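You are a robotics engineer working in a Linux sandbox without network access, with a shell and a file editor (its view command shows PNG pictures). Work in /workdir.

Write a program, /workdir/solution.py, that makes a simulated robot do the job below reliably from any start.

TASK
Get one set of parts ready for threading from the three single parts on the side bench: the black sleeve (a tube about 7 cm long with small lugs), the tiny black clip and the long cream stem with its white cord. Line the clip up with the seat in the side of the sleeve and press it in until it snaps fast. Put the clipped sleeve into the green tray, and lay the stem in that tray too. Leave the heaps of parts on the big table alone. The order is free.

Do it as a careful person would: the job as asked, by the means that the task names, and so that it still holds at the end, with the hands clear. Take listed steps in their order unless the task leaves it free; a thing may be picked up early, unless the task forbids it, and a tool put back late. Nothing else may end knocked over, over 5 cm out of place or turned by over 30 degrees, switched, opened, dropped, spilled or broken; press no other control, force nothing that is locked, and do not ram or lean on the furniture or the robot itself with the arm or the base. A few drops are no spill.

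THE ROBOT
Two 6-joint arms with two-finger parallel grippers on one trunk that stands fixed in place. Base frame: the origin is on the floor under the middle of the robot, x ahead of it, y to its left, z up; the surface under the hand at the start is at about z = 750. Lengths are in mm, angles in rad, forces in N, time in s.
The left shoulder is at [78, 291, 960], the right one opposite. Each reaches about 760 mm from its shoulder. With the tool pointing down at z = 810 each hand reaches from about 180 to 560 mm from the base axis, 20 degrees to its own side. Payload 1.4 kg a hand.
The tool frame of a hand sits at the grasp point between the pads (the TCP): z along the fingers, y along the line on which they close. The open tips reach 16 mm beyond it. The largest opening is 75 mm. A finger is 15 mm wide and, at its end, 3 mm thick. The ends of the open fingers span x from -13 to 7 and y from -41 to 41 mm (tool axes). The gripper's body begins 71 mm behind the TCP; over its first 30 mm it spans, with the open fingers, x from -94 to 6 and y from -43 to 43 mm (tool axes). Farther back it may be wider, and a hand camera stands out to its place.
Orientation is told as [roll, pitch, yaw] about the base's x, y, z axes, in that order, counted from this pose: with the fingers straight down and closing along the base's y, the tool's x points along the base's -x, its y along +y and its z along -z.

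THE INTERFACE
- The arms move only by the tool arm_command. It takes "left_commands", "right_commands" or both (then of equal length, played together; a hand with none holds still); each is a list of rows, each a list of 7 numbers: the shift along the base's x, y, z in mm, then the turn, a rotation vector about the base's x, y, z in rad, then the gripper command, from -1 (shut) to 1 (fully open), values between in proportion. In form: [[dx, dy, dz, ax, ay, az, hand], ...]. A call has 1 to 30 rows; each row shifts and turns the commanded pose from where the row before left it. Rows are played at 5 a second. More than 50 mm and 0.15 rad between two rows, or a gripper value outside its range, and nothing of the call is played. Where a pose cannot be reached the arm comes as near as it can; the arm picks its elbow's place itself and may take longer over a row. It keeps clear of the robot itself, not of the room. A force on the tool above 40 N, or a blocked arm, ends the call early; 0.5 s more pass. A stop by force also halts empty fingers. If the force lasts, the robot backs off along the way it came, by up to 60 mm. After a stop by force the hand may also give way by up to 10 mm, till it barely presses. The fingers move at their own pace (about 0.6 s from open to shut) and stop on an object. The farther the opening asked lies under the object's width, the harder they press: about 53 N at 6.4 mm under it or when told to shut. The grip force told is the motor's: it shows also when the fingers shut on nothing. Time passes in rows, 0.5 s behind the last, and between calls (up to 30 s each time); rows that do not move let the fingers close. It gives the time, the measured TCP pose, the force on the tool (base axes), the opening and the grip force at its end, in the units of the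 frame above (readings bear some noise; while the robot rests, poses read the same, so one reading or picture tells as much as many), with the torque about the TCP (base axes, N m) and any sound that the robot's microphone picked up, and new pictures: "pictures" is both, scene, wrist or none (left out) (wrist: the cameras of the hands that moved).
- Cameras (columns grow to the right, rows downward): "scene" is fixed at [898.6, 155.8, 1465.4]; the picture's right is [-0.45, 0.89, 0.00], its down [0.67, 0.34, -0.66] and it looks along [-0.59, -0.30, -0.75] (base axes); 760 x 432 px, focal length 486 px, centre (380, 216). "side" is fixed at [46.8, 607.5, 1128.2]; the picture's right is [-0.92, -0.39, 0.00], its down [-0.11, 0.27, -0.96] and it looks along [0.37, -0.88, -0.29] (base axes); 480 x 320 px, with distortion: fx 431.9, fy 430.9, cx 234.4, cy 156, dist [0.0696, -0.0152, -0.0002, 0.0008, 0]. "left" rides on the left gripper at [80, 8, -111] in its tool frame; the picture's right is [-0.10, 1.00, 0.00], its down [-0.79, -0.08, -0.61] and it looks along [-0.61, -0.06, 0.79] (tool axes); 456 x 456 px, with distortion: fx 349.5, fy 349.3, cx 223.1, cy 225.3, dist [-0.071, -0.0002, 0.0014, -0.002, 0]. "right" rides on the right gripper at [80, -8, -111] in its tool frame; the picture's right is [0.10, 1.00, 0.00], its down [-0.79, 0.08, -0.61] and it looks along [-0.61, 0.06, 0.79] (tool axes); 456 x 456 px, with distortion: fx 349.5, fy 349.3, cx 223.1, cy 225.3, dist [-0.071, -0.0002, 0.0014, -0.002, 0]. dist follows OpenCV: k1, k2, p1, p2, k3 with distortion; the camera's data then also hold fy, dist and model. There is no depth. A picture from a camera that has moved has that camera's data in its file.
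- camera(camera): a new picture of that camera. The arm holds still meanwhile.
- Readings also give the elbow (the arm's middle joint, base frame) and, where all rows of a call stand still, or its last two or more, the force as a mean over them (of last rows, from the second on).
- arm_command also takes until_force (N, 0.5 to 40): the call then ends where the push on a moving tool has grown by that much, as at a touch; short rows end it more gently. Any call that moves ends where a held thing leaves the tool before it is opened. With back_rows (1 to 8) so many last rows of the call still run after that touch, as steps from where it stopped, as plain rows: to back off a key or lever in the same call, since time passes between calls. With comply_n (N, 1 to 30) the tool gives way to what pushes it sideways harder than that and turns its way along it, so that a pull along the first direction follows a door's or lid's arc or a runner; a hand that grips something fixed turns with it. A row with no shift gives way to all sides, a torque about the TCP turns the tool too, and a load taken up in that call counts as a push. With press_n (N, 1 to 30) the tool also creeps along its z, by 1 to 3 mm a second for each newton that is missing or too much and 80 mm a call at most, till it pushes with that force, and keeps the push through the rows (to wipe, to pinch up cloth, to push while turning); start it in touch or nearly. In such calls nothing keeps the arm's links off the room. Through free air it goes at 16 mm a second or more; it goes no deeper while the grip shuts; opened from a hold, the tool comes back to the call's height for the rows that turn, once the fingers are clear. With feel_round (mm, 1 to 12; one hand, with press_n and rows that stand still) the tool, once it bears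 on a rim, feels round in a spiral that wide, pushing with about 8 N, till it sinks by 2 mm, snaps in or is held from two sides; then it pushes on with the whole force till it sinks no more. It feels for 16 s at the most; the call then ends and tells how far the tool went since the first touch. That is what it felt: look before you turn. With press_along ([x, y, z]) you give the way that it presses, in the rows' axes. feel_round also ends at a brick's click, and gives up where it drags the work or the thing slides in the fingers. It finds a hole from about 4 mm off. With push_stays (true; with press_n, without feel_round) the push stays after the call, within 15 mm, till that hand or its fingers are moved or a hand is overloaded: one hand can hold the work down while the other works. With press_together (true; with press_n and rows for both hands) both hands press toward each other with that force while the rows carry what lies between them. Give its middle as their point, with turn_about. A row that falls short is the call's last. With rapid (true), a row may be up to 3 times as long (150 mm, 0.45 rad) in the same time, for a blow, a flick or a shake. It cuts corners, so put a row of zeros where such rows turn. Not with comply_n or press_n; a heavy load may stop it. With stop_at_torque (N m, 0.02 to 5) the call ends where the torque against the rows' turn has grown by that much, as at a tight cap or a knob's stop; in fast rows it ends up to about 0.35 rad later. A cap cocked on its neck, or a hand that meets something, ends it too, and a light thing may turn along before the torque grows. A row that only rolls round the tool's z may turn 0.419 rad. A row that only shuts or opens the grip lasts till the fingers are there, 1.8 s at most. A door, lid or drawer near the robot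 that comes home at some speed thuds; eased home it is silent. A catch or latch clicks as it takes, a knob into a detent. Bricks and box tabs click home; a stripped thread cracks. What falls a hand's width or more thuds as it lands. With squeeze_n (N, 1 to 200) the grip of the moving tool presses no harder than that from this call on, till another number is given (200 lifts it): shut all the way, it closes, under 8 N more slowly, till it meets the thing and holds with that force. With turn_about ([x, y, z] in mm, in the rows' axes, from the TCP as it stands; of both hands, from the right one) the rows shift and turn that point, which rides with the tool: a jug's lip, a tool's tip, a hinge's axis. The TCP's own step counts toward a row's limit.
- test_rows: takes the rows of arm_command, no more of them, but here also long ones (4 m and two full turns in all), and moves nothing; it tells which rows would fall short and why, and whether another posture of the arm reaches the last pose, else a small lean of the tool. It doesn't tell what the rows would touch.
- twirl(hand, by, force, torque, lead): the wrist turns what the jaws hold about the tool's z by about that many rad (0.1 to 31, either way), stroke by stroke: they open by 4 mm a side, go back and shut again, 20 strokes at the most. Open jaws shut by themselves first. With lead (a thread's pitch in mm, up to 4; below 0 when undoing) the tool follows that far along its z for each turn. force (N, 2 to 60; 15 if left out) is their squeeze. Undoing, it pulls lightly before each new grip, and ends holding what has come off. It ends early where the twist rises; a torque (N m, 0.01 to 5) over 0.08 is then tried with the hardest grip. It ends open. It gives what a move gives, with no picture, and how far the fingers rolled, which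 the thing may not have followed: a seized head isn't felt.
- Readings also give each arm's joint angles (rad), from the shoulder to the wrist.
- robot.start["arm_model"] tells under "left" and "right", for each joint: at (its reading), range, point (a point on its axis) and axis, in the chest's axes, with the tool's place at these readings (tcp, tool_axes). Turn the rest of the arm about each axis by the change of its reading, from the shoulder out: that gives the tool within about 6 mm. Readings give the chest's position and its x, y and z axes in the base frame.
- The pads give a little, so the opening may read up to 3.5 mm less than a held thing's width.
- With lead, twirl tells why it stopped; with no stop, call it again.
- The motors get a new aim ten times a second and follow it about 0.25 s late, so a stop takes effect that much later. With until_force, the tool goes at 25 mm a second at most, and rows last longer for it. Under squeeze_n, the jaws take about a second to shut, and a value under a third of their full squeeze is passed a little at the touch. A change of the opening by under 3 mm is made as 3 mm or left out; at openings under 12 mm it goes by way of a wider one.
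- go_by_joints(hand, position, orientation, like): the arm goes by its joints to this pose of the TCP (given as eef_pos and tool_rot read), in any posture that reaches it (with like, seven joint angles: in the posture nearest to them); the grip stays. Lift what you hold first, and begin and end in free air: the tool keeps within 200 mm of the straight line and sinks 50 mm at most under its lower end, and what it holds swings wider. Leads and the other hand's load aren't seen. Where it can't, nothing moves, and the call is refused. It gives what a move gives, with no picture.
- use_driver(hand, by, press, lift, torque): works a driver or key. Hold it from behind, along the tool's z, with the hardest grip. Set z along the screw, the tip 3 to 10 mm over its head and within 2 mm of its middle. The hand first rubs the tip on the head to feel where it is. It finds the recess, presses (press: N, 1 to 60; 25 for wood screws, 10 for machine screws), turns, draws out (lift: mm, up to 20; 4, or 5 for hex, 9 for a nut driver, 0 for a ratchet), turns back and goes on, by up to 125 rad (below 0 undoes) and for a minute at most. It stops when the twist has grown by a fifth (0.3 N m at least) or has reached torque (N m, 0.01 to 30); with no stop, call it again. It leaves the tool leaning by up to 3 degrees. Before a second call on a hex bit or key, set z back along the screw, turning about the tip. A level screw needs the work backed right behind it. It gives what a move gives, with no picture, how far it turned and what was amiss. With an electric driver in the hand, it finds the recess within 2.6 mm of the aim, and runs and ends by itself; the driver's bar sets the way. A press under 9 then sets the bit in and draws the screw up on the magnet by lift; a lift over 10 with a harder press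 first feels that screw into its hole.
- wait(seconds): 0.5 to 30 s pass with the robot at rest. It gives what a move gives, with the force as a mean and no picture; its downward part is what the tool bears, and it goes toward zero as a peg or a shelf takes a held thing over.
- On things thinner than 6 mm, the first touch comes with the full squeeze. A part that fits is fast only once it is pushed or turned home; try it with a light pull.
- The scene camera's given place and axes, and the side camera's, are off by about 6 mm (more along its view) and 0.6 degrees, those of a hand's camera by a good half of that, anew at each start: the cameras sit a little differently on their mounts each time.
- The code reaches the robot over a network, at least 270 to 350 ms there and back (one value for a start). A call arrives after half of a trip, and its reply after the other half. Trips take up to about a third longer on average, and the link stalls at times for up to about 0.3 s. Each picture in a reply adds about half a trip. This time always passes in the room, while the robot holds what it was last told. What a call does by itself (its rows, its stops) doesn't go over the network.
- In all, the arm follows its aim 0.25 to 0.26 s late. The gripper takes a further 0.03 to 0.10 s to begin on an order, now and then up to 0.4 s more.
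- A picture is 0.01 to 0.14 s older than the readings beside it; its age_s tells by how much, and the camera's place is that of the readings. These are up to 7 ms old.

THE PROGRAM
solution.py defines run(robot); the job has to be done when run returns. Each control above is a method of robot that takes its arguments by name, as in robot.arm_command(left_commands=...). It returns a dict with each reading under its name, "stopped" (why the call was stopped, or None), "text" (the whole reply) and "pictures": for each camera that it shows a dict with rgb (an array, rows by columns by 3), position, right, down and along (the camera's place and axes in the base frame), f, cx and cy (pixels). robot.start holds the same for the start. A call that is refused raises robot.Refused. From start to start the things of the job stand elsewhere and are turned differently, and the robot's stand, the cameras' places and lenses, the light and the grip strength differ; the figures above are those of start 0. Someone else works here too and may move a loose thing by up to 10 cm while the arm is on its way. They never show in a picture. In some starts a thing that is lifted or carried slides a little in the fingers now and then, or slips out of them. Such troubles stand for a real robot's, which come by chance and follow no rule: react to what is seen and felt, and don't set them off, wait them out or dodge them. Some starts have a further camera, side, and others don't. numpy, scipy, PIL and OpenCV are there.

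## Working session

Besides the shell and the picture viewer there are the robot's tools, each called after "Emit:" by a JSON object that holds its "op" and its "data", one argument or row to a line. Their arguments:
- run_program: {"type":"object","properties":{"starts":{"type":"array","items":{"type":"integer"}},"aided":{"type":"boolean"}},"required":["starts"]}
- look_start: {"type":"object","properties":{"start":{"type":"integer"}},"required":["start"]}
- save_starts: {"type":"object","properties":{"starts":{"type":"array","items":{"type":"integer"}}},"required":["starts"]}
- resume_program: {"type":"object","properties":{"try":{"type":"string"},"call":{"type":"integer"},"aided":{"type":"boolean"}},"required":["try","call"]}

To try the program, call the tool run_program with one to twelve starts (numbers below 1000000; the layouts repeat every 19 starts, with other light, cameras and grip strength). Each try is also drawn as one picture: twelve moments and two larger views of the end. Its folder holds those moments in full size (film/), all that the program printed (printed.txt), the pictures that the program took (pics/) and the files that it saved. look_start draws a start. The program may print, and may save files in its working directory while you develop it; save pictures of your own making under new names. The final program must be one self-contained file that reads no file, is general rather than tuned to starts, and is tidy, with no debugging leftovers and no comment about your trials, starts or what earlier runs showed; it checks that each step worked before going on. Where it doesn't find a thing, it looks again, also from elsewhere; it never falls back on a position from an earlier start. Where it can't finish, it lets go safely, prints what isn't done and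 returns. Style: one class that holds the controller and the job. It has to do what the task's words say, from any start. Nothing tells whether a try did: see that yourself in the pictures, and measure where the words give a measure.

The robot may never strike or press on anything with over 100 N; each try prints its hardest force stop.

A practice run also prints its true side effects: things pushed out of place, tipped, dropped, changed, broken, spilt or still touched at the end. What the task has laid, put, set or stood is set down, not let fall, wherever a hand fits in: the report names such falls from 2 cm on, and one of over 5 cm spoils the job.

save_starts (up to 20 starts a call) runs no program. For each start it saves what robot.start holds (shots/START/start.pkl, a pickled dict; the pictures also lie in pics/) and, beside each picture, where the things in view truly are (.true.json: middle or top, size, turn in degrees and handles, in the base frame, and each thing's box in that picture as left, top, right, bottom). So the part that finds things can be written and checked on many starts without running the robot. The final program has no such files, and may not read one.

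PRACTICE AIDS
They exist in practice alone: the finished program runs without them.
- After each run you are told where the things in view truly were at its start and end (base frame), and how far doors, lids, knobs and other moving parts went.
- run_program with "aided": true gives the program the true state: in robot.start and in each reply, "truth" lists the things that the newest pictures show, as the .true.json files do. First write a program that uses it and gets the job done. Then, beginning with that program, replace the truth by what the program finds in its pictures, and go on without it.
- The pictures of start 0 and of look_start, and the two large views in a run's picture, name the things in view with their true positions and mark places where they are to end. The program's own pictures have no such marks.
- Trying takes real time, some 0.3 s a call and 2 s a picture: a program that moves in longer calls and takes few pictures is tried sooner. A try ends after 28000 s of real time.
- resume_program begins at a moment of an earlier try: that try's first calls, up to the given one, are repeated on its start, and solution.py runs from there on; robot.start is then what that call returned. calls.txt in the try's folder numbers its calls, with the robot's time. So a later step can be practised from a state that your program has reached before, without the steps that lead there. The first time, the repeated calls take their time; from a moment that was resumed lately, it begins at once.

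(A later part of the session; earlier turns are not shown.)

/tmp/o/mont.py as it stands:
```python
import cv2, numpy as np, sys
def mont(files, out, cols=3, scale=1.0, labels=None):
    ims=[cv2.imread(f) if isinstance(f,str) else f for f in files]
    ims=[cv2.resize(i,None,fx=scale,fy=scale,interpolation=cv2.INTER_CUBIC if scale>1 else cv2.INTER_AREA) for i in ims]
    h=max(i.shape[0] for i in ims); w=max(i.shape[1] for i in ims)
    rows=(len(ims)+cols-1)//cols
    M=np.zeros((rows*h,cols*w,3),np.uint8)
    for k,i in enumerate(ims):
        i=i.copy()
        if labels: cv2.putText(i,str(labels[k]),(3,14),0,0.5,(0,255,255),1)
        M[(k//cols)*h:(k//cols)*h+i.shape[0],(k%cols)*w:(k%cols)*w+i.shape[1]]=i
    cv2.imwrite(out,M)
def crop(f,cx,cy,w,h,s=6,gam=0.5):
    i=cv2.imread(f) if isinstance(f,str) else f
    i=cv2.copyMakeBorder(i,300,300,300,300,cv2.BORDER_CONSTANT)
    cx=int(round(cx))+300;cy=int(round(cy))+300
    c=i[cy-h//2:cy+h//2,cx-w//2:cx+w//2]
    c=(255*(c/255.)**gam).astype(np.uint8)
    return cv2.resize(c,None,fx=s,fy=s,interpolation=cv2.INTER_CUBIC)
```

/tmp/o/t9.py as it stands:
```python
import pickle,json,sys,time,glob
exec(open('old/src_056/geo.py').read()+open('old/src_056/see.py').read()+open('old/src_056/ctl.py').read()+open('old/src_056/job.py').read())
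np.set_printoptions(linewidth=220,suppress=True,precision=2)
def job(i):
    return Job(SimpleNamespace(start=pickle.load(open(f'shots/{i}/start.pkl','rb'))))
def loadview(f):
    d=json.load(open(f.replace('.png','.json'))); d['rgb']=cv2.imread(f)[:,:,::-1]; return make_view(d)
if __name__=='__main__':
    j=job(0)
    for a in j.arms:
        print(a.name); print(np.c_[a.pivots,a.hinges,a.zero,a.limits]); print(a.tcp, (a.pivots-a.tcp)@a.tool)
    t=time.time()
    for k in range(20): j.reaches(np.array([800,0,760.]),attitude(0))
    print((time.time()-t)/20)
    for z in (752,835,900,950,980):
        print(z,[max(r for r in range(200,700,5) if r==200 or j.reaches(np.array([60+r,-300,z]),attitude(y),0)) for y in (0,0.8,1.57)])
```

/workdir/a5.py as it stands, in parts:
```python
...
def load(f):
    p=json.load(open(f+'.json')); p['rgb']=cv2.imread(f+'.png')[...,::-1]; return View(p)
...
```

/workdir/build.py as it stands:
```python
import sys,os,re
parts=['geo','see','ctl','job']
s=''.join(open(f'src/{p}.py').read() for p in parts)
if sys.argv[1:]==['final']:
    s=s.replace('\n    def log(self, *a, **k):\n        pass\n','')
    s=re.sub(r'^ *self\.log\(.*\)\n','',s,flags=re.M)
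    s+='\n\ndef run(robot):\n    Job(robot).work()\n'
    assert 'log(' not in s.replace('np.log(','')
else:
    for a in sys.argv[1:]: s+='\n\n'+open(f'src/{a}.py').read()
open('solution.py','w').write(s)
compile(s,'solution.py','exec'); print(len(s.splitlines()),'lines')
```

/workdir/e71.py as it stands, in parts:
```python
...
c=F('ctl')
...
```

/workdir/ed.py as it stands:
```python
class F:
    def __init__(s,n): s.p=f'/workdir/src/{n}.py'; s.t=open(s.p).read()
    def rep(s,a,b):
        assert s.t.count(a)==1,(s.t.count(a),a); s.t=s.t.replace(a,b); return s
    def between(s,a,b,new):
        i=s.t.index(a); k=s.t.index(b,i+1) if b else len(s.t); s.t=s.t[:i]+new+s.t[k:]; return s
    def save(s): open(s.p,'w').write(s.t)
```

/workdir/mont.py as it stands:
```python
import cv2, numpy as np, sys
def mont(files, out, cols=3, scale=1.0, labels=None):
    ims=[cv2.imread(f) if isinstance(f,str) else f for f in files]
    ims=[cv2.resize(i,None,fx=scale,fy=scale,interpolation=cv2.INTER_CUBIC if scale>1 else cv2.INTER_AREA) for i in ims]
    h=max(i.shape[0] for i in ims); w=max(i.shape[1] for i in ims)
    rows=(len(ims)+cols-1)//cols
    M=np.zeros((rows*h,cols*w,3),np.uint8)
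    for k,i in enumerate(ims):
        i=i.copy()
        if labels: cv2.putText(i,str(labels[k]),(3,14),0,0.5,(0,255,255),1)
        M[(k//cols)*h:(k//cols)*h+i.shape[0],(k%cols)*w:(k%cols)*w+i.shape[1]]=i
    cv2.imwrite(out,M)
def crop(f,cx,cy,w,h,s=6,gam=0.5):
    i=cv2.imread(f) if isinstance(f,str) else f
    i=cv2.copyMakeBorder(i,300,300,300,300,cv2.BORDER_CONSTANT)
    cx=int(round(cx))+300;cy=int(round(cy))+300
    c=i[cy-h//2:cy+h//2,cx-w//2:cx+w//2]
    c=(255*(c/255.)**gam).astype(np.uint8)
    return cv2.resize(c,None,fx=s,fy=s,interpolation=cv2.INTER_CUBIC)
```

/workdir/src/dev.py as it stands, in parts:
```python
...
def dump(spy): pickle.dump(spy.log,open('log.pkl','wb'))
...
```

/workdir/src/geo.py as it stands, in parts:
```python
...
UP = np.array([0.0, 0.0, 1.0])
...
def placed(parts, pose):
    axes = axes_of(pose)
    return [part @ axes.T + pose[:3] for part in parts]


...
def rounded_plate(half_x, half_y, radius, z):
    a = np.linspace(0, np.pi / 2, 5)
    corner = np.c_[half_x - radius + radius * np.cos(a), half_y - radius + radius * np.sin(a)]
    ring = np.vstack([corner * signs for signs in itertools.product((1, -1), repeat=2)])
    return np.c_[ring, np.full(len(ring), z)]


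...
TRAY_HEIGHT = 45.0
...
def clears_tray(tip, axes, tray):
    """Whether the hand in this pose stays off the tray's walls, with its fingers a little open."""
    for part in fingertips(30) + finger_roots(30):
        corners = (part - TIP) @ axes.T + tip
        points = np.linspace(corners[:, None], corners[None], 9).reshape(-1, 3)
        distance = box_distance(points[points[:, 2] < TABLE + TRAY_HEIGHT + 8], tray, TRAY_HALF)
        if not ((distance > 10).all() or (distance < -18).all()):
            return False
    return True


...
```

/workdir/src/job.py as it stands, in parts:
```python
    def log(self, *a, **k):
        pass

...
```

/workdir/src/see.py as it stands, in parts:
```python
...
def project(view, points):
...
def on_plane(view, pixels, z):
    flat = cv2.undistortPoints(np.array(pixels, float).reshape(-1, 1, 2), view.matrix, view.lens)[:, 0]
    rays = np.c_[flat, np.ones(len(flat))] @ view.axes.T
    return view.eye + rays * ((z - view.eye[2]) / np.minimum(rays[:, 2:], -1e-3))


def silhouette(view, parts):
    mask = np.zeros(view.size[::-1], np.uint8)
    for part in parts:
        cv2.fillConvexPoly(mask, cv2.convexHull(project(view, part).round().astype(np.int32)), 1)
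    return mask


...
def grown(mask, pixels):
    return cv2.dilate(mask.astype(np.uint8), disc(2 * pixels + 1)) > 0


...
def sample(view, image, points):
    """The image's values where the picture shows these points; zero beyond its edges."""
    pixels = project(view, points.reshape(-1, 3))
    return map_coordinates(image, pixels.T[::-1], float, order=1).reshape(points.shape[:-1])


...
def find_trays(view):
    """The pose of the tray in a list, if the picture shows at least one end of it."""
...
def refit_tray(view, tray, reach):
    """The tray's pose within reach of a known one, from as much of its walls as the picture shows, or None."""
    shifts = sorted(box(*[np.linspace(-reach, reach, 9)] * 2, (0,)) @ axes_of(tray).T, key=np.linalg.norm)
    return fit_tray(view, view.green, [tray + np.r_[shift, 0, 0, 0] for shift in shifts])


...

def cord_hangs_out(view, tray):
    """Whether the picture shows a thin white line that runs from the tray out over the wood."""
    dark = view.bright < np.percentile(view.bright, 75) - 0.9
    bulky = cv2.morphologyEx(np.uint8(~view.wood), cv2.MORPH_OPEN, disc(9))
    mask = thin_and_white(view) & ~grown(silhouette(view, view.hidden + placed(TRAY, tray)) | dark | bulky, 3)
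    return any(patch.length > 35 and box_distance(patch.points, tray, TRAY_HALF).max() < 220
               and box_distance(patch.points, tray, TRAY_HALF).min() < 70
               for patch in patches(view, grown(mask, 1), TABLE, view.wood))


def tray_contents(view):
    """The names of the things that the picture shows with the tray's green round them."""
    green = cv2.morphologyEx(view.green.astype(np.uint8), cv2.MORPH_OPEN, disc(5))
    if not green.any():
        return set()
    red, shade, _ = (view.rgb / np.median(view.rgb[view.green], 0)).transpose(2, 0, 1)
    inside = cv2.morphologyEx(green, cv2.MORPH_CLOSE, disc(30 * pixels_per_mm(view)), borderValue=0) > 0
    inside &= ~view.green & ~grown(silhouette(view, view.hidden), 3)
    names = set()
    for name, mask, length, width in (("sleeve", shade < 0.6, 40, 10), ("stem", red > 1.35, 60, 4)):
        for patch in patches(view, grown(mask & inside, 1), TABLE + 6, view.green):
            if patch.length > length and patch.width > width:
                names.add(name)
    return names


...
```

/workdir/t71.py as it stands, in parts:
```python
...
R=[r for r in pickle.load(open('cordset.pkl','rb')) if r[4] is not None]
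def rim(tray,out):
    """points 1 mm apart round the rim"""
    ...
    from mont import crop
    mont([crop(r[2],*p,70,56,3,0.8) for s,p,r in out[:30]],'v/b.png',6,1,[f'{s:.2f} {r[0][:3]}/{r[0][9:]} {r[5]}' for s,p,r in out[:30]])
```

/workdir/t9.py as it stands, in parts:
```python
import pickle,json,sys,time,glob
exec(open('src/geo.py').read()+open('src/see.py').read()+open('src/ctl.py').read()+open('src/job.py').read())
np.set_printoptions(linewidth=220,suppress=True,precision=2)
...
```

View /workdir/v/b.png

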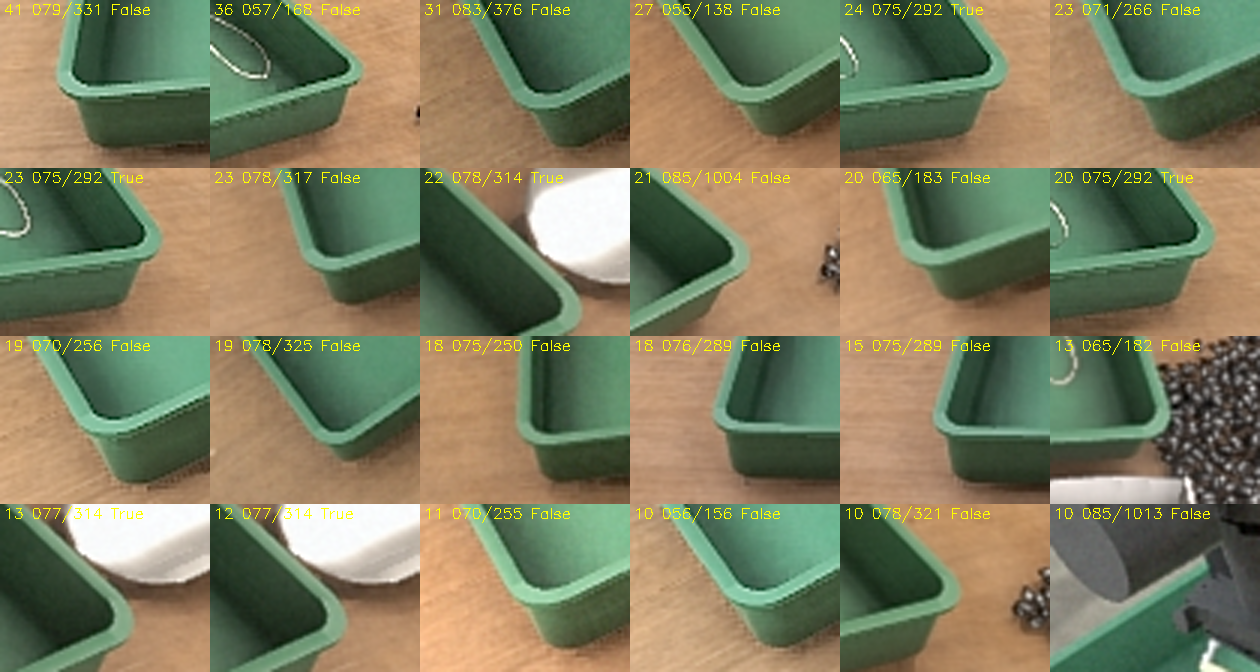

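```bash
cd /workdir && cat > t73.py <<'EOF'
from lg import *
from t71 import R,rim
from scipy.ndimage import grey_opening, maximum_filter1d
from mont import crop
import os
for n in ('114','117','130','152','153','229','272'):
    f=f'runs/086_start1020/pics/{n}_scene.png'; v=loadview(f)
    R.append(('086_start1020',n,f,[on_plane(v,[(90,60),(240,60),(240,210),(90,210)],800)] if n<'120' else [],None,False,770,0))
OUT=(-4,-2,0,2,4,6,8)
if not os.path.exists('prof.pkl'):
    D=[]
    for r in R:
        v=loadview(r[2]); v.hidden=r[3]; t=r[4]; v.eye=v.eye-r[7]*UP
        if t is None or r[0][:3]=='074': t=find_trays(v)[0]
        free=~grown(silhouette(v,v.hidden),2)
        P=np.array([rim(t,o) for o in OUT])
        D.append((r,np.stack([sample(v,v.rgb[...,c],P) for c in range(3)],-1),sample(v,free,P),np.median(v.rgb[v.green],0),project(v,P[2])))
    pickle.dump(D,open('prof.pkl','wb'))
D=pickle.load(open('prof.pkl','rb'))
def score(d,rows,w,dl,gate,ch):
    r,C,F,G,px=d
    p=np.log(ch(C[rows])+8); b=(p-grey_opening(p,(1,w),mode='wrap'))*(F[rows]>0.99)*(C[rows][...,2]>gate*G[2])
    s=maximum_filter1d(b,dl,axis=1,mode='wrap').min(0); return s.max(),px[s.argmax()]
pos=lambda d:d[0][0] in('086_start1020','042_start108')
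for name,ch in (('blue',lambda C:C[...,2]),('min',lambda C:C.min(-1))):
  for rows in ([2,4],[1,4],[2,5],[1,3,5],[2,4,6]):
    for w,dl,gate in ((15,15,0),(15,15,1.3),(21,21,1.3)):
        S=[(score(d,rows,w,dl,gate,ch)[0],pos(d)) for d in D]
        print(name,rows,w,gate,'pos',np.sort([s for s,p in S if p]),'neg',np.sort([s for s,p in S if not p])[::-1][:6])
EOF
python3 t73.py
```

```text
blue [2, 4] 15 0 pos [0.43 0.52 0.52 0.53 0.53 0.54 0.54 0.55 0.64] neg [0.3  0.3  0.28 0.26 0.25 0.24]
blue [2, 4] 15 1.3 pos [0.43 0.52 0.52 0.53 0.53 0.54 0.54 0.55 0.64] neg [0.3  0.3  0.24 0.08 0.07 0.07]
blue [2, 4] 21 1.3 pos [0.43 0.52 0.52 0.53 0.53 0.54 0.54 0.55 0.64] neg [0.32 0.31 0.26 0.21 0.13 0.13]
blue [1, 4] 15 0 pos [0.29 0.41 0.46 0.47 0.47 0.47 0.48 0.53 0.54] neg [0.3  0.3  0.28 0.25 0.24 0.23]
blue [1, 4] 15 1.3 pos [0.29 0.41 0.46 0.47 0.47 0.47 0.48 0.53 0.54] neg [0.3  0.3  0.24 0.1  0.08 0.08]
blue [1, 4] 21 1.3 pos [0.29 0.41 0.46 0.47 0.47 0.47 0.48 0.53 0.54] neg [0.32 0.31 0.26 0.17 0.13 0.13]
blue [2, 5] 15 0 pos [0.35 0.43 0.45 0.48 0.5  0.5  0.52 0.55 0.64] neg [0.29 0.29 0.29 0.26 0.22 0.2 ]
blue [2, 5] 15 1.3 pos [0.   0.35 0.45 0.48 0.5  0.5  0.52 0.55 0.64] neg [0.29 0.29 0.22 0.1  0.09 0.09]
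blue [2, 5] 21 1.3 pos [0.   0.52 0.52 0.53 0.53 0.54 0.54 0.55 0.64] neg [0.3  0.3  0.24 0.21 0.14 0.11]
blue [1, 3, 5] 15 0 pos [0.29 0.34 0.41 0.47 0.47 0.47 0.48 0.53 0.54] neg [0.29 0.29 0.26 0.22 0.2  0.17]
blue [1, 3, 5] 15 1.3 pos [0.   0.29 0.34 0.41 0.47 0.47 0.47 0.48 0.54] neg [0.29 0.29 0.22 0.08 0.07 0.07]
blue [1, 3, 5] 21 1.3 pos [0.   0.29 0.41 0.46 0.47 0.47 0.47 0.48 0.54] neg [0.3  0.3  0.24 0.17 0.14 0.1 ]
blue [2, 4, 6] 15 0 pos [0.34 0.43 0.49 0.51 0.51 0.52 0.52 0.55 0.64] neg [0.28 0.28 0.23 0.18 0.16 0.14]
blue [2, 4, 6] 15 1.3 pos [0.   0.   0.03 0.49 0.51 0.51 0.52 0.55 0.64] neg [0.28 0.28 0.23 0.08 0.07 0.07]
blue [2, 4, 6] 21 1.3 pos [0.   0.   0.04 0.52 0.53 0.53 0.54 0.55 0.64] neg [0.3  0.3  0.25 0.21 0.13 0.09]
min [2, 4] 15 0 pos [0.51 0.55 0.58 0.61 0.64 0.64 0.65 0.65 0.66] neg [0.38 0.31 0.3  0.29 0.26 0.25]
min [2, 4] 15 1.3 pos [0.51 0.55 0.58 0.61 0.64 0.64 0.65 0.65 0.66] neg [0.3  0.29 0.24 0.09 0.08 0.08]
min [2, 4] 21 1.3 pos [0.51 0.55 0.58 0.61 0.64 0.64 0.65 0.65 0.66] neg [0.32 0.3  0.26 0.21 0.14 0.13]
min [1, 4] 15 0 pos [0.41 0.52 0.54 0.58 0.58 0.58 0.58 0.6  0.66] neg [0.38 0.31 0.3  0.29 0.24 0.23]
min [1, 4] 15 1.3 pos [0.41 0.52 0.54 0.58 0.58 0.58 0.58 0.6  0.66] neg [0.3  0.29 0.24 0.1  0.09 0.09]
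min [1, 4] 21 1.3 pos [0.41 0.52 0.54 0.58 0.58 0.58 0.58 0.6  0.66] neg [0.32 0.3  0.26 0.17 0.15 0.14]
min [2, 5] 15 0 pos [0.35 0.45 0.48 0.5  0.5  0.51 0.55 0.58 0.64] neg [0.4  0.29 0.28 0.26 0.25 0.22]
min [2, 5] 15 1.3 pos [0.   0.35 0.45 0.48 0.5  0.5  0.55 0.58 0.64] neg [0.29 0.28 0.22 0.1  0.09 0.09]
min [2, 5] 21 1.3 pos [0.   0.55 0.55 0.56 0.56 0.58 0.58 0.61 0.64] neg [0.3  0.29 0.24 0.21 0.14 0.11]
min [1, 3, 5] 15 0 pos [0.35 0.41 0.45 0.48 0.5  0.5  0.54 0.58 0.65] neg [0.36 0.29 0.28 0.22 0.21 0.17]
min [1, 3, 5] 15 1.3 pos [0.   0.35 0.41 0.45 0.48 0.5  0.5  0.54 0.58] neg [0.29 0.28 0.22 0.08 0.08 0.07]
min [1, 3, 5] 21 1.3 pos [0.   0.41 0.52 0.54 0.55 0.56 0.56 0.58 0.58] neg [0.3  0.29 0.24 0.17 0.14 0.09]
min [2, 4, 6] 15 0 pos [0.37 0.49 0.51 0.52 0.53 0.55 0.56 0.58 0.64] neg [0.28 0.27 0.22 0.18 0.17 0.16]
min [2, 4, 6] 15 1.3 pos [0.   0.   0.04 0.49 0.52 0.53 0.55 0.56 0.64] neg [0.28 0.27 0.22 0.08 0.07 0.07]
min [2, 4, 6] 21 1.3 pos [0.   0.   0.04 0.55 0.61 0.64 0.64 0.65 0.66] neg [0.3  0.3  0.25 0.21 0.13 0.09]
```

```bash
cd /workdir && cat > e82.py <<'EOF'
from ed import F
s=F('see')
s.between('def cord_hangs_out(view, tray):','def tray_contents(view):','''def cord_hangs_out(view, tray):
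    """Whether the picture shows a thin white line that crosses the tray's rim."""
    tray = refit_tray(view, tray, 36)
    if tray is None:
        return False
    corners = sorted(rounded_plate(172, 102, 17, TRAY_HEIGHT), key=lambda corner: np.arctan2(*corner[:2]))
    rim = np.vstack([np.linspace(a, b, round(np.linalg.norm(b - a))) for a, b in zip(corners, np.roll(corners, -1, 0))])
    white = view.rgb.min(2) * ~grown(silhouette(view, view.hidden), 2)
    on_and_beyond = sample(view, white, np.array(placed([rim, rim * (1.025, 1.04, 1)], tray)))
    profiles, window = np.log(np.maximum(on_and_beyond, np.median(white[view.green])) + 8), np.ones((1, 15))
    return cv2.dilate(cv2.morphologyEx(profiles, cv2.MORPH_TOPHAT, window), window).min(0).max() > CORD_CONTRAST


''')
s.save()
g=F('geo')
g.rep("UNSEEN = 0.1 ","CORD_CONTRAST = 0.27                             # how much whiter than the rim a cord on it looks, as a logarithm\nUNSEEN = 0.1 ")
g.save()
EOF
python3 e82.py && cat > t74.py <<'EOF'
from lg import *
from t71 import R
from mont import crop
src=open('src/see.py').read(); i=src.index('def cord_hangs_out'); k=src.index('def tray_contents')
exec(src[i:k].replace('cord_hangs_out','cscore').replace('.min(0).max() > CORD_CONTRAST','.min(0), project(view,placed([rim],tray)[0])').replace('return False','return np.zeros(1),np.zeros((1,2))'))
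for n in ('114','117','130','152','153','229','272'):
    f=f'runs/086_start1020/pics/{n}_scene.png'; v=loadview(f)
    R.append(('086_start1020',n,f,[on_plane(v,[(90,60),(240,60),(240,210),(90,210)],800)] if n<'120' else [],None,False,770,0))
out=[]
for r in R:
    v=loadview(r[2]); v.hidden=r[3]; t=r[4]; v.eye=v.eye-r[7]*UP
    if t is None or r[0][:3]=='074': t=find_trays(v)[0]
    s,p=cscore(v,t); out.append((s.max(),p[s.argmax()],r))
out.sort(key=lambda o:-o[0])
for s,p,r in out[:18]: print(f'{s:.2f}',r[0],r[1],r[5],r[6],p)
mont([crop(r[2],*p,70,56,3,0.8) for s,p,r in out[:18]],'v/b.png',6,1,[f'{s:.2f} {r[0][:3]}/{r[0][9:]} {r[5]}' for s,p,r in out[:18]])
ims=[];L=[];seen=set()
for s,p,r in out:
    if r[5] and r[0] not in seen:
        seen.add(r[0]); v=loadview(r[2]); c=project(v,r[4][:3])[0].astype(int)
        ims.append(cv2.copyMakeBorder(cv2.imread(r[2]),200,200,200,200,0)[c[1]+70:c[1]+320,c[0]+40:c[0]+360]); L.append(f'{r[0]} {s:.2f}')
mont(ims,'v/a.png',5,0.95,L)
EOF
python3 t74.py; grep -n "thin_and_white" src/*.py; awk 'length>120' src/see.py src/geo.py
```

```text
0.67 086_start1020 272 False 770 [333.05 262.74]
0.65 069_start238 61 False 756.0 [657.06 427.61]
0.64 086_start1020 229 False 770 [331.9  263.37]
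0.63 086_start1020 153 False 770 [331.91 263.36]
0.63 086_start1020 152 False 770 [331.85 263.35]
0.61 086_start1020 130 False 770 [296.49 212.02]
0.60 042_start108 169 True 841.0 [399.1  325.09]
0.54 086_start1020 114 False 770 [303.11 216.9 ]
0.53 042_start108 177 True 769.0 [400.33 327.13]
0.41 086_start1020 117 False 770 [304.02 217.65]
0.40 083_start364 45 False 755.0 [144.91 200.99]
0.38 075_start250 57 False 756.0 [324.82 115.79]
0.34 070_start251 69 False 756.0 [138.39 173.51]
0.29 069_start237 57 False 756.0 [171.2  217.89]
0.26 062_start174 73 False 756.0 [322.52 262.34]
0.26 070_start259 62 False 756.0 [112.8  150.51]
0.23 085_start1010 62 False 756.0 [234.94 261.38]
0.21 076_start297 66 False 756.0 [137.64 189.73]
src/job.py:527:        taken = survey(self.views, lambda view: grown(~view.green | thin_and_white(view), 2), 1)
src/see.py:188:def thin_and_white(view):
src/see.py:195:    return grown((thin_and_white(view) | ~view.wood) & ~grown(view.green, 3), 4)
```

View /workdir/v/b.png

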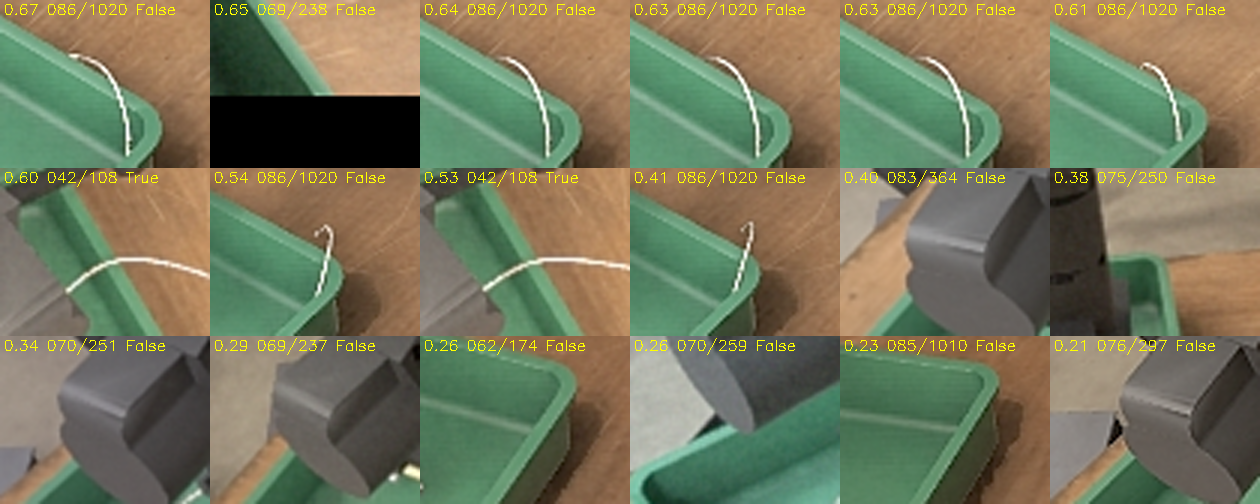

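View /workdir/v/a.png

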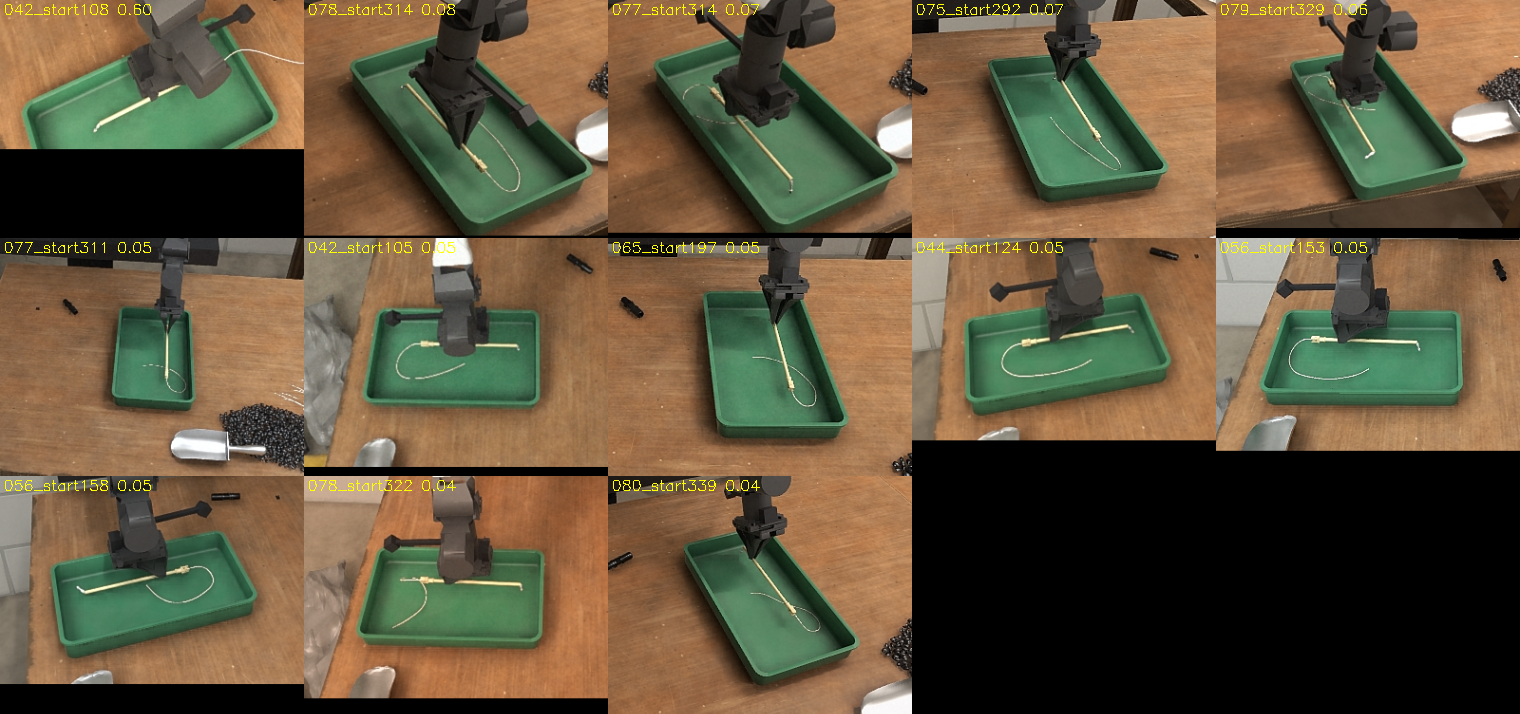

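```bash
cd /workdir && cat > e83.py <<'EOF'
from ed import F
s=F('see')
s.between('def cord_hangs_out(view, tray):','def tray_contents(view):','''def cord_hangs_out(view, tray):
    """Whether the picture shows a thin white line that crosses the tray's rim."""
    tray = refit_tray(view, tray, 36)
    if tray is None:
        return False
    corners = sorted(rounded_plate(172, 102, 17, TRAY_HEIGHT), key=lambda corner: np.arctan2(*corner[:2]))
    rim = np.vstack([np.linspace(a, b, round(np.linalg.norm(b - a))) for a, b in zip(corners, np.roll(corners, -1, 0))])
    on_and_beyond, window = np.array(placed([rim, rim * (1.025, 1.04, 1)], tray)), np.ones((1, 15))
    white = np.log(view.rgb.min(2) + 8)
    profiles = np.maximum(sample(view, white, on_and_beyond), np.median(white[view.green]))
    shown = cv2.erode(sample(view, ~grown(silhouette(view, view.hidden), 4), on_and_beyond), window)
    peaks = shown * cv2.morphologyEx(profiles, cv2.MORPH_TOPHAT, window)
    return cv2.dilate(peaks, window).min(0).max() > CORD_CONTRAST


''')
s.save()
g=F('geo')
g.rep("CORD_CONTRAST = 0.27 ","CORD_CONTRAST = 0.3  ")
g.save()
EOF
python3 e83.py && python3 t74.py;  awk 'length>120' src/see.py src/geo.py; grep -n -B3 -A3 "^CORD_CONTRAST" src/geo.py
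```

```text
0.67 086_start1020 272 False 770 [333.05 262.74]
0.63 086_start1020 229 False 770 [331.9  263.37]
0.62 086_start1020 153 False 770 [331.91 263.36]
0.62 086_start1020 152 False 770 [331.85 263.35]
0.61 086_start1020 130 False 770 [296.49 212.02]
0.53 086_start1020 114 False 770 [303.11 216.9 ]
0.40 086_start1020 117 False 770 [304.02 217.65]
0.24 062_start174 73 False 756.0 [322.52 262.34]
0.22 085_start1010 62 False 756.0 [234.94 261.38]
0.22 070_start259 62 False 756.0 [109.79 151.92]
0.15 069_start237 57 False 756.0 [170.53 218.69]
0.14 042_start108 177 True 769.0 [400.95 328.15]
0.14 079_start331 63 False 756.0 [202.96 121.51]
0.12 070_start251 69 False 756.0 [122.29 187.76]
0.11 074_start280 69 False 773.0 [378.79 259.81]
0.11 071_start261 45 False 756.0 [252.01 249.58]
0.10 083_start395 66 False 756.0 [173.56 262.31]
0.10 043_start116 66 False 756.0 [ 26.54 258.94]
161-ELBOW_ROOM = 100.0                               # how far from the tray the sleeve is laid on the table
162-CRAMPED = 800.0                                  # cost from which on a pose is shunned
163-GLARE = 238.0                                    # brightness from which on a colour is washed out
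164:CORD_CONTRAST = 0.3                              # how much whiter than the rim a cord on it looks, as a logarithm
165-UNSEEN = 0.1                                     # chance that ground out of the picture is taken
166-MOST_TRIES, MOST_ROUNDS = 12, 48                 # tries of one step, and of all steps together
167-
```

```bash
cd /workdir && cp src/see.py /tmp/see_keep.py; for rep in "cv2.erode(sample(view, silhouette(view, view.hidden) == 0, on_and_beyond), window)" "sample(view, ~grown(silhouette(view, view.hidden), 2), on_and_beyond)" "sample(view, silhouette(view, view.hidden) == 0, on_and_beyond)"; do cp /tmp/see_keep.py src/see.py; python3 - "$rep" <<'EOF'
import sys
from ed import F
F('see').rep("cv2.erode(sample(view, ~grown(silhouette(view, view.hidden), 4), on_and_beyond), window)",sys.argv[1]).save()
EOF
echo "$rep"; python3 t74.py | grep -v 086_ | cut -c1-22 | tr '\n' ';'; echo; done; cp /tmp/see_keep.py src/see.py
```

```text
cv2.erode(sample(view, silhouette(view, view.hidden) == 0, on_and_beyond), window)
0.59 042_start108 169 ;0.52 042_start108 177 ;0.29 069_start237 57 F;0.29 070_start251 69 F;0.24 062_start174 73 F;0.22 070_start259 62 F;0.22 085_start1010 62 ;0.14 079_start331 63 F;0.11 074_start280 69 F;0.11 071_start261 45 F;0.10 083_start364 45 F;
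sample(view, ~grown(silhouette(view, view.hidden), 2), on_and_beyond)
0.59 042_start108 169 ;0.52 042_start108 177 ;0.29 069_start237 57 F;0.29 070_start251 69 F;0.29 069_start238 61 F;0.24 083_start364 45 F;0.24 062_start174 73 F;0.22 070_start259 62 F;0.22 085_start1010 62 ;0.18 075_start238 62 F;0.15 076_start294 77 F;
sample(view, silhouette(view, view.hidden) == 0, on_and_beyond)
0.59 042_start108 169 ;0.52 042_start108 177 ;0.30 076_start297 66 F;0.29 069_start237 57 F;0.29 070_start251 69 F;0.29 069_start238 61 F;0.24 083_start364 45 F;0.24 062_start174 73 F;0.22 070_start259 62 F;0.22 085_start1010 62 ;0.18 070_start254 73 F;
```

```bash
cd /workdir && python3 - <<'EOF'
from ed import F
F('see').rep("cv2.erode(sample(view, ~grown(silhouette(view, view.hidden), 4), on_and_beyond), window)","cv2.erode(sample(view, silhouette(view, view.hidden) == 0, on_and_beyond), window)").save()
EOF
python3 t74.py | head -12; ls runs/086_start1028/pics | grep png | tr '\n' ' '
```

```text
0.67 086_start1020 272 False 770 [333.05 262.74]
0.63 086_start1020 229 False 770 [331.9  263.37]
0.62 086_start1020 153 False 770 [331.91 263.36]
0.62 086_start1020 152 False 770 [331.85 263.35]
0.61 086_start1020 130 False 770 [296.49 212.02]
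0.59 042_start108 169 True 841.0 [399.1  325.09]
0.53 086_start1020 114 False 770 [303.11 216.9 ]
0.52 042_start108 177 True 769.0 [400.33 327.13]
0.40 086_start1020 117 False 770 [304.02 217.65]
0.29 069_start237 57 False 756.0 [171.2  217.89]
0.29 070_start251 69 False 756.0 [138.39 173.51]
0.24 062_start174 73 False 756.0 [322.52 262.34]
000_left.png 000_right.png 000_scene.png 000_side.png 003_scene.png 004_scene.png 006_left.png 010_right.png 013_right.png 015_right.png 017_right.png 018_scene.png 044_scene.png 045_scene.png 047_left.png 052_right.png 055_right.png 057_right.png 059_right.png 064_right.png 077_scene.png 081_scene.png 082_right.png 084_scene.png 094_right.png 098_scene.png 101_right.png 104_right.png 106_right.png 108_right.png 109_scene.png 125_scene.png 126_scene.png 127_scene.png 129_left.png 131_left.png 133_left.png 136_left.png 138_left.png 140_left.png 142_left.png 146_scene.png 147_scene.png 149_left.png 151_left.png 153_scene.png 155_left.png 157_left.png 159_left.png 162_left.png 165_left.png 168_left.png 176_left.png 180_left.png 184_left.png 187_left.png 188_left.png 192_left.png 195_left.png 199_left.png 206_left.png 210_left.png 213_left.png 222_scene.png 223_scene.png 226_left.png 228_left.png 230_left.png 236_left.png 247_scene.png 248_left.png 258_left.png 262_scene.png 
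```

View /workdir/runs/086_start1028/film.png

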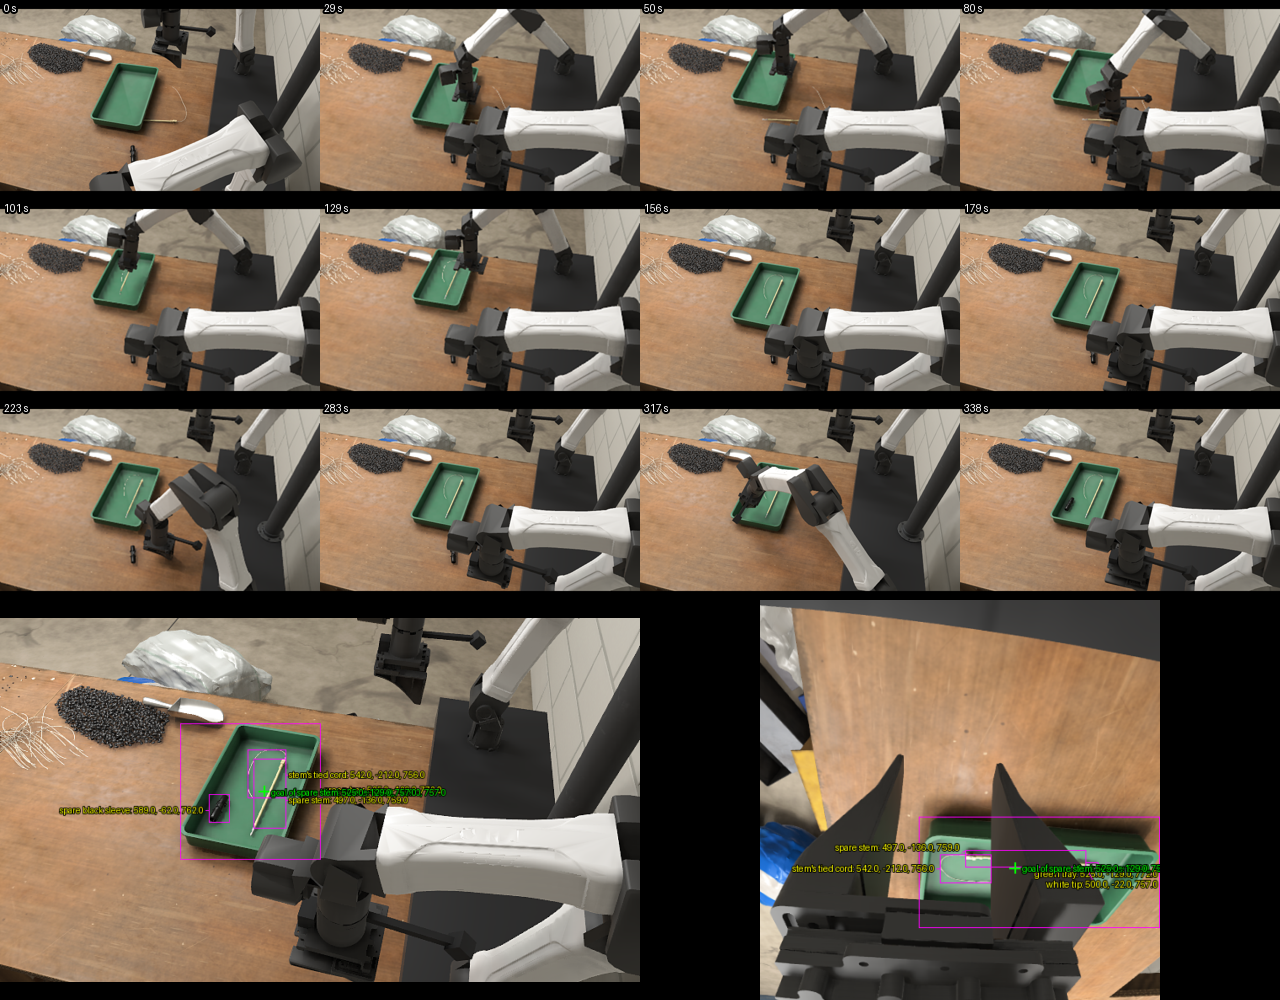

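View /workdir/runs/086_start1023/film.png

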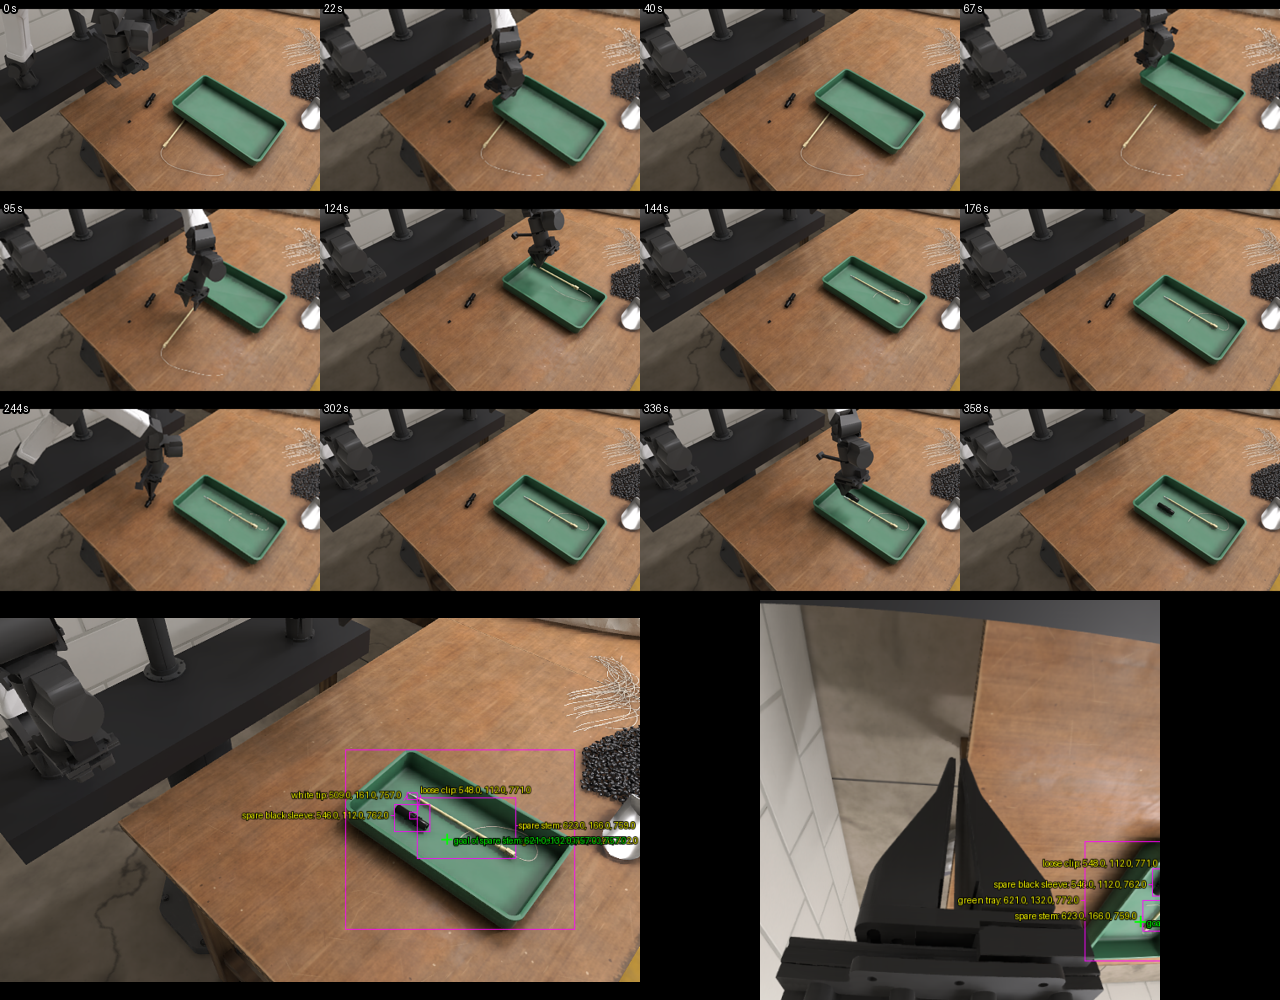

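```bash
cd /workdir && mkdir -p old/src_087 && cp src/*.py old/src_087/ && python3 build.py final && awk 'length>120' solution.py | wc -l && diff old/solution_086.py solution.py; python3 -m pyflakes solution.py 2>&1 | head
```

```text
1535 lines
0
163a164
> CORD_CONTRAST = 0.3                              # how much whiter than the rim a cord on it looks, as a logarithm
457,463c458,469
<     """Whether the picture shows a thin white line that runs from the tray out over the wood."""
<     dark = view.bright < np.percentile(view.bright, 75) - 0.9
<     bulky = cv2.morphologyEx(np.uint8(~view.wood), cv2.MORPH_OPEN, disc(9))
<     mask = thin_and_white(view) & ~grown(silhouette(view, view.hidden + placed(TRAY, tray)) | dark | bulky, 3)
<     return any(patch.length > 35 and box_distance(patch.points, tray, TRAY_HALF).max() < 220
<                and box_distance(patch.points, tray, TRAY_HALF).min() < 70
<                for patch in patches(view, grown(mask, 1), TABLE, view.wood))
---
>     """Whether the picture shows a thin white line that crosses the tray's rim."""
>     tray = refit_tray(view, tray, 36)
>     if tray is None:
>         return False
>     corners = sorted(rounded_plate(172, 102, 17, TRAY_HEIGHT), key=lambda corner: np.arctan2(*corner[:2]))
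>     rim = np.vstack([np.linspace(a, b, round(np.linalg.norm(b - a))) for a, b in zip(corners, np.roll(corners, -1, 0))])
>     on_and_beyond, window = np.array(placed([rim, rim * (1.025, 1.04, 1)], tray)), np.ones((1, 15))
>     white = np.log(view.rgb.min(2) + 8)
>     profiles = np.maximum(sample(view, white, on_and_beyond), np.median(white[view.green]))
>     shown = cv2.erode(sample(view, silhouette(view, view.hidden) == 0, on_and_beyond), window)
>     peaks = shown * cv2.morphologyEx(profiles, cv2.MORPH_TOPHAT, window)
>     return cv2.dilate(peaks, window).min(0).max() > CORD_CONTRAST
python3.13: No module named pyflakes
```

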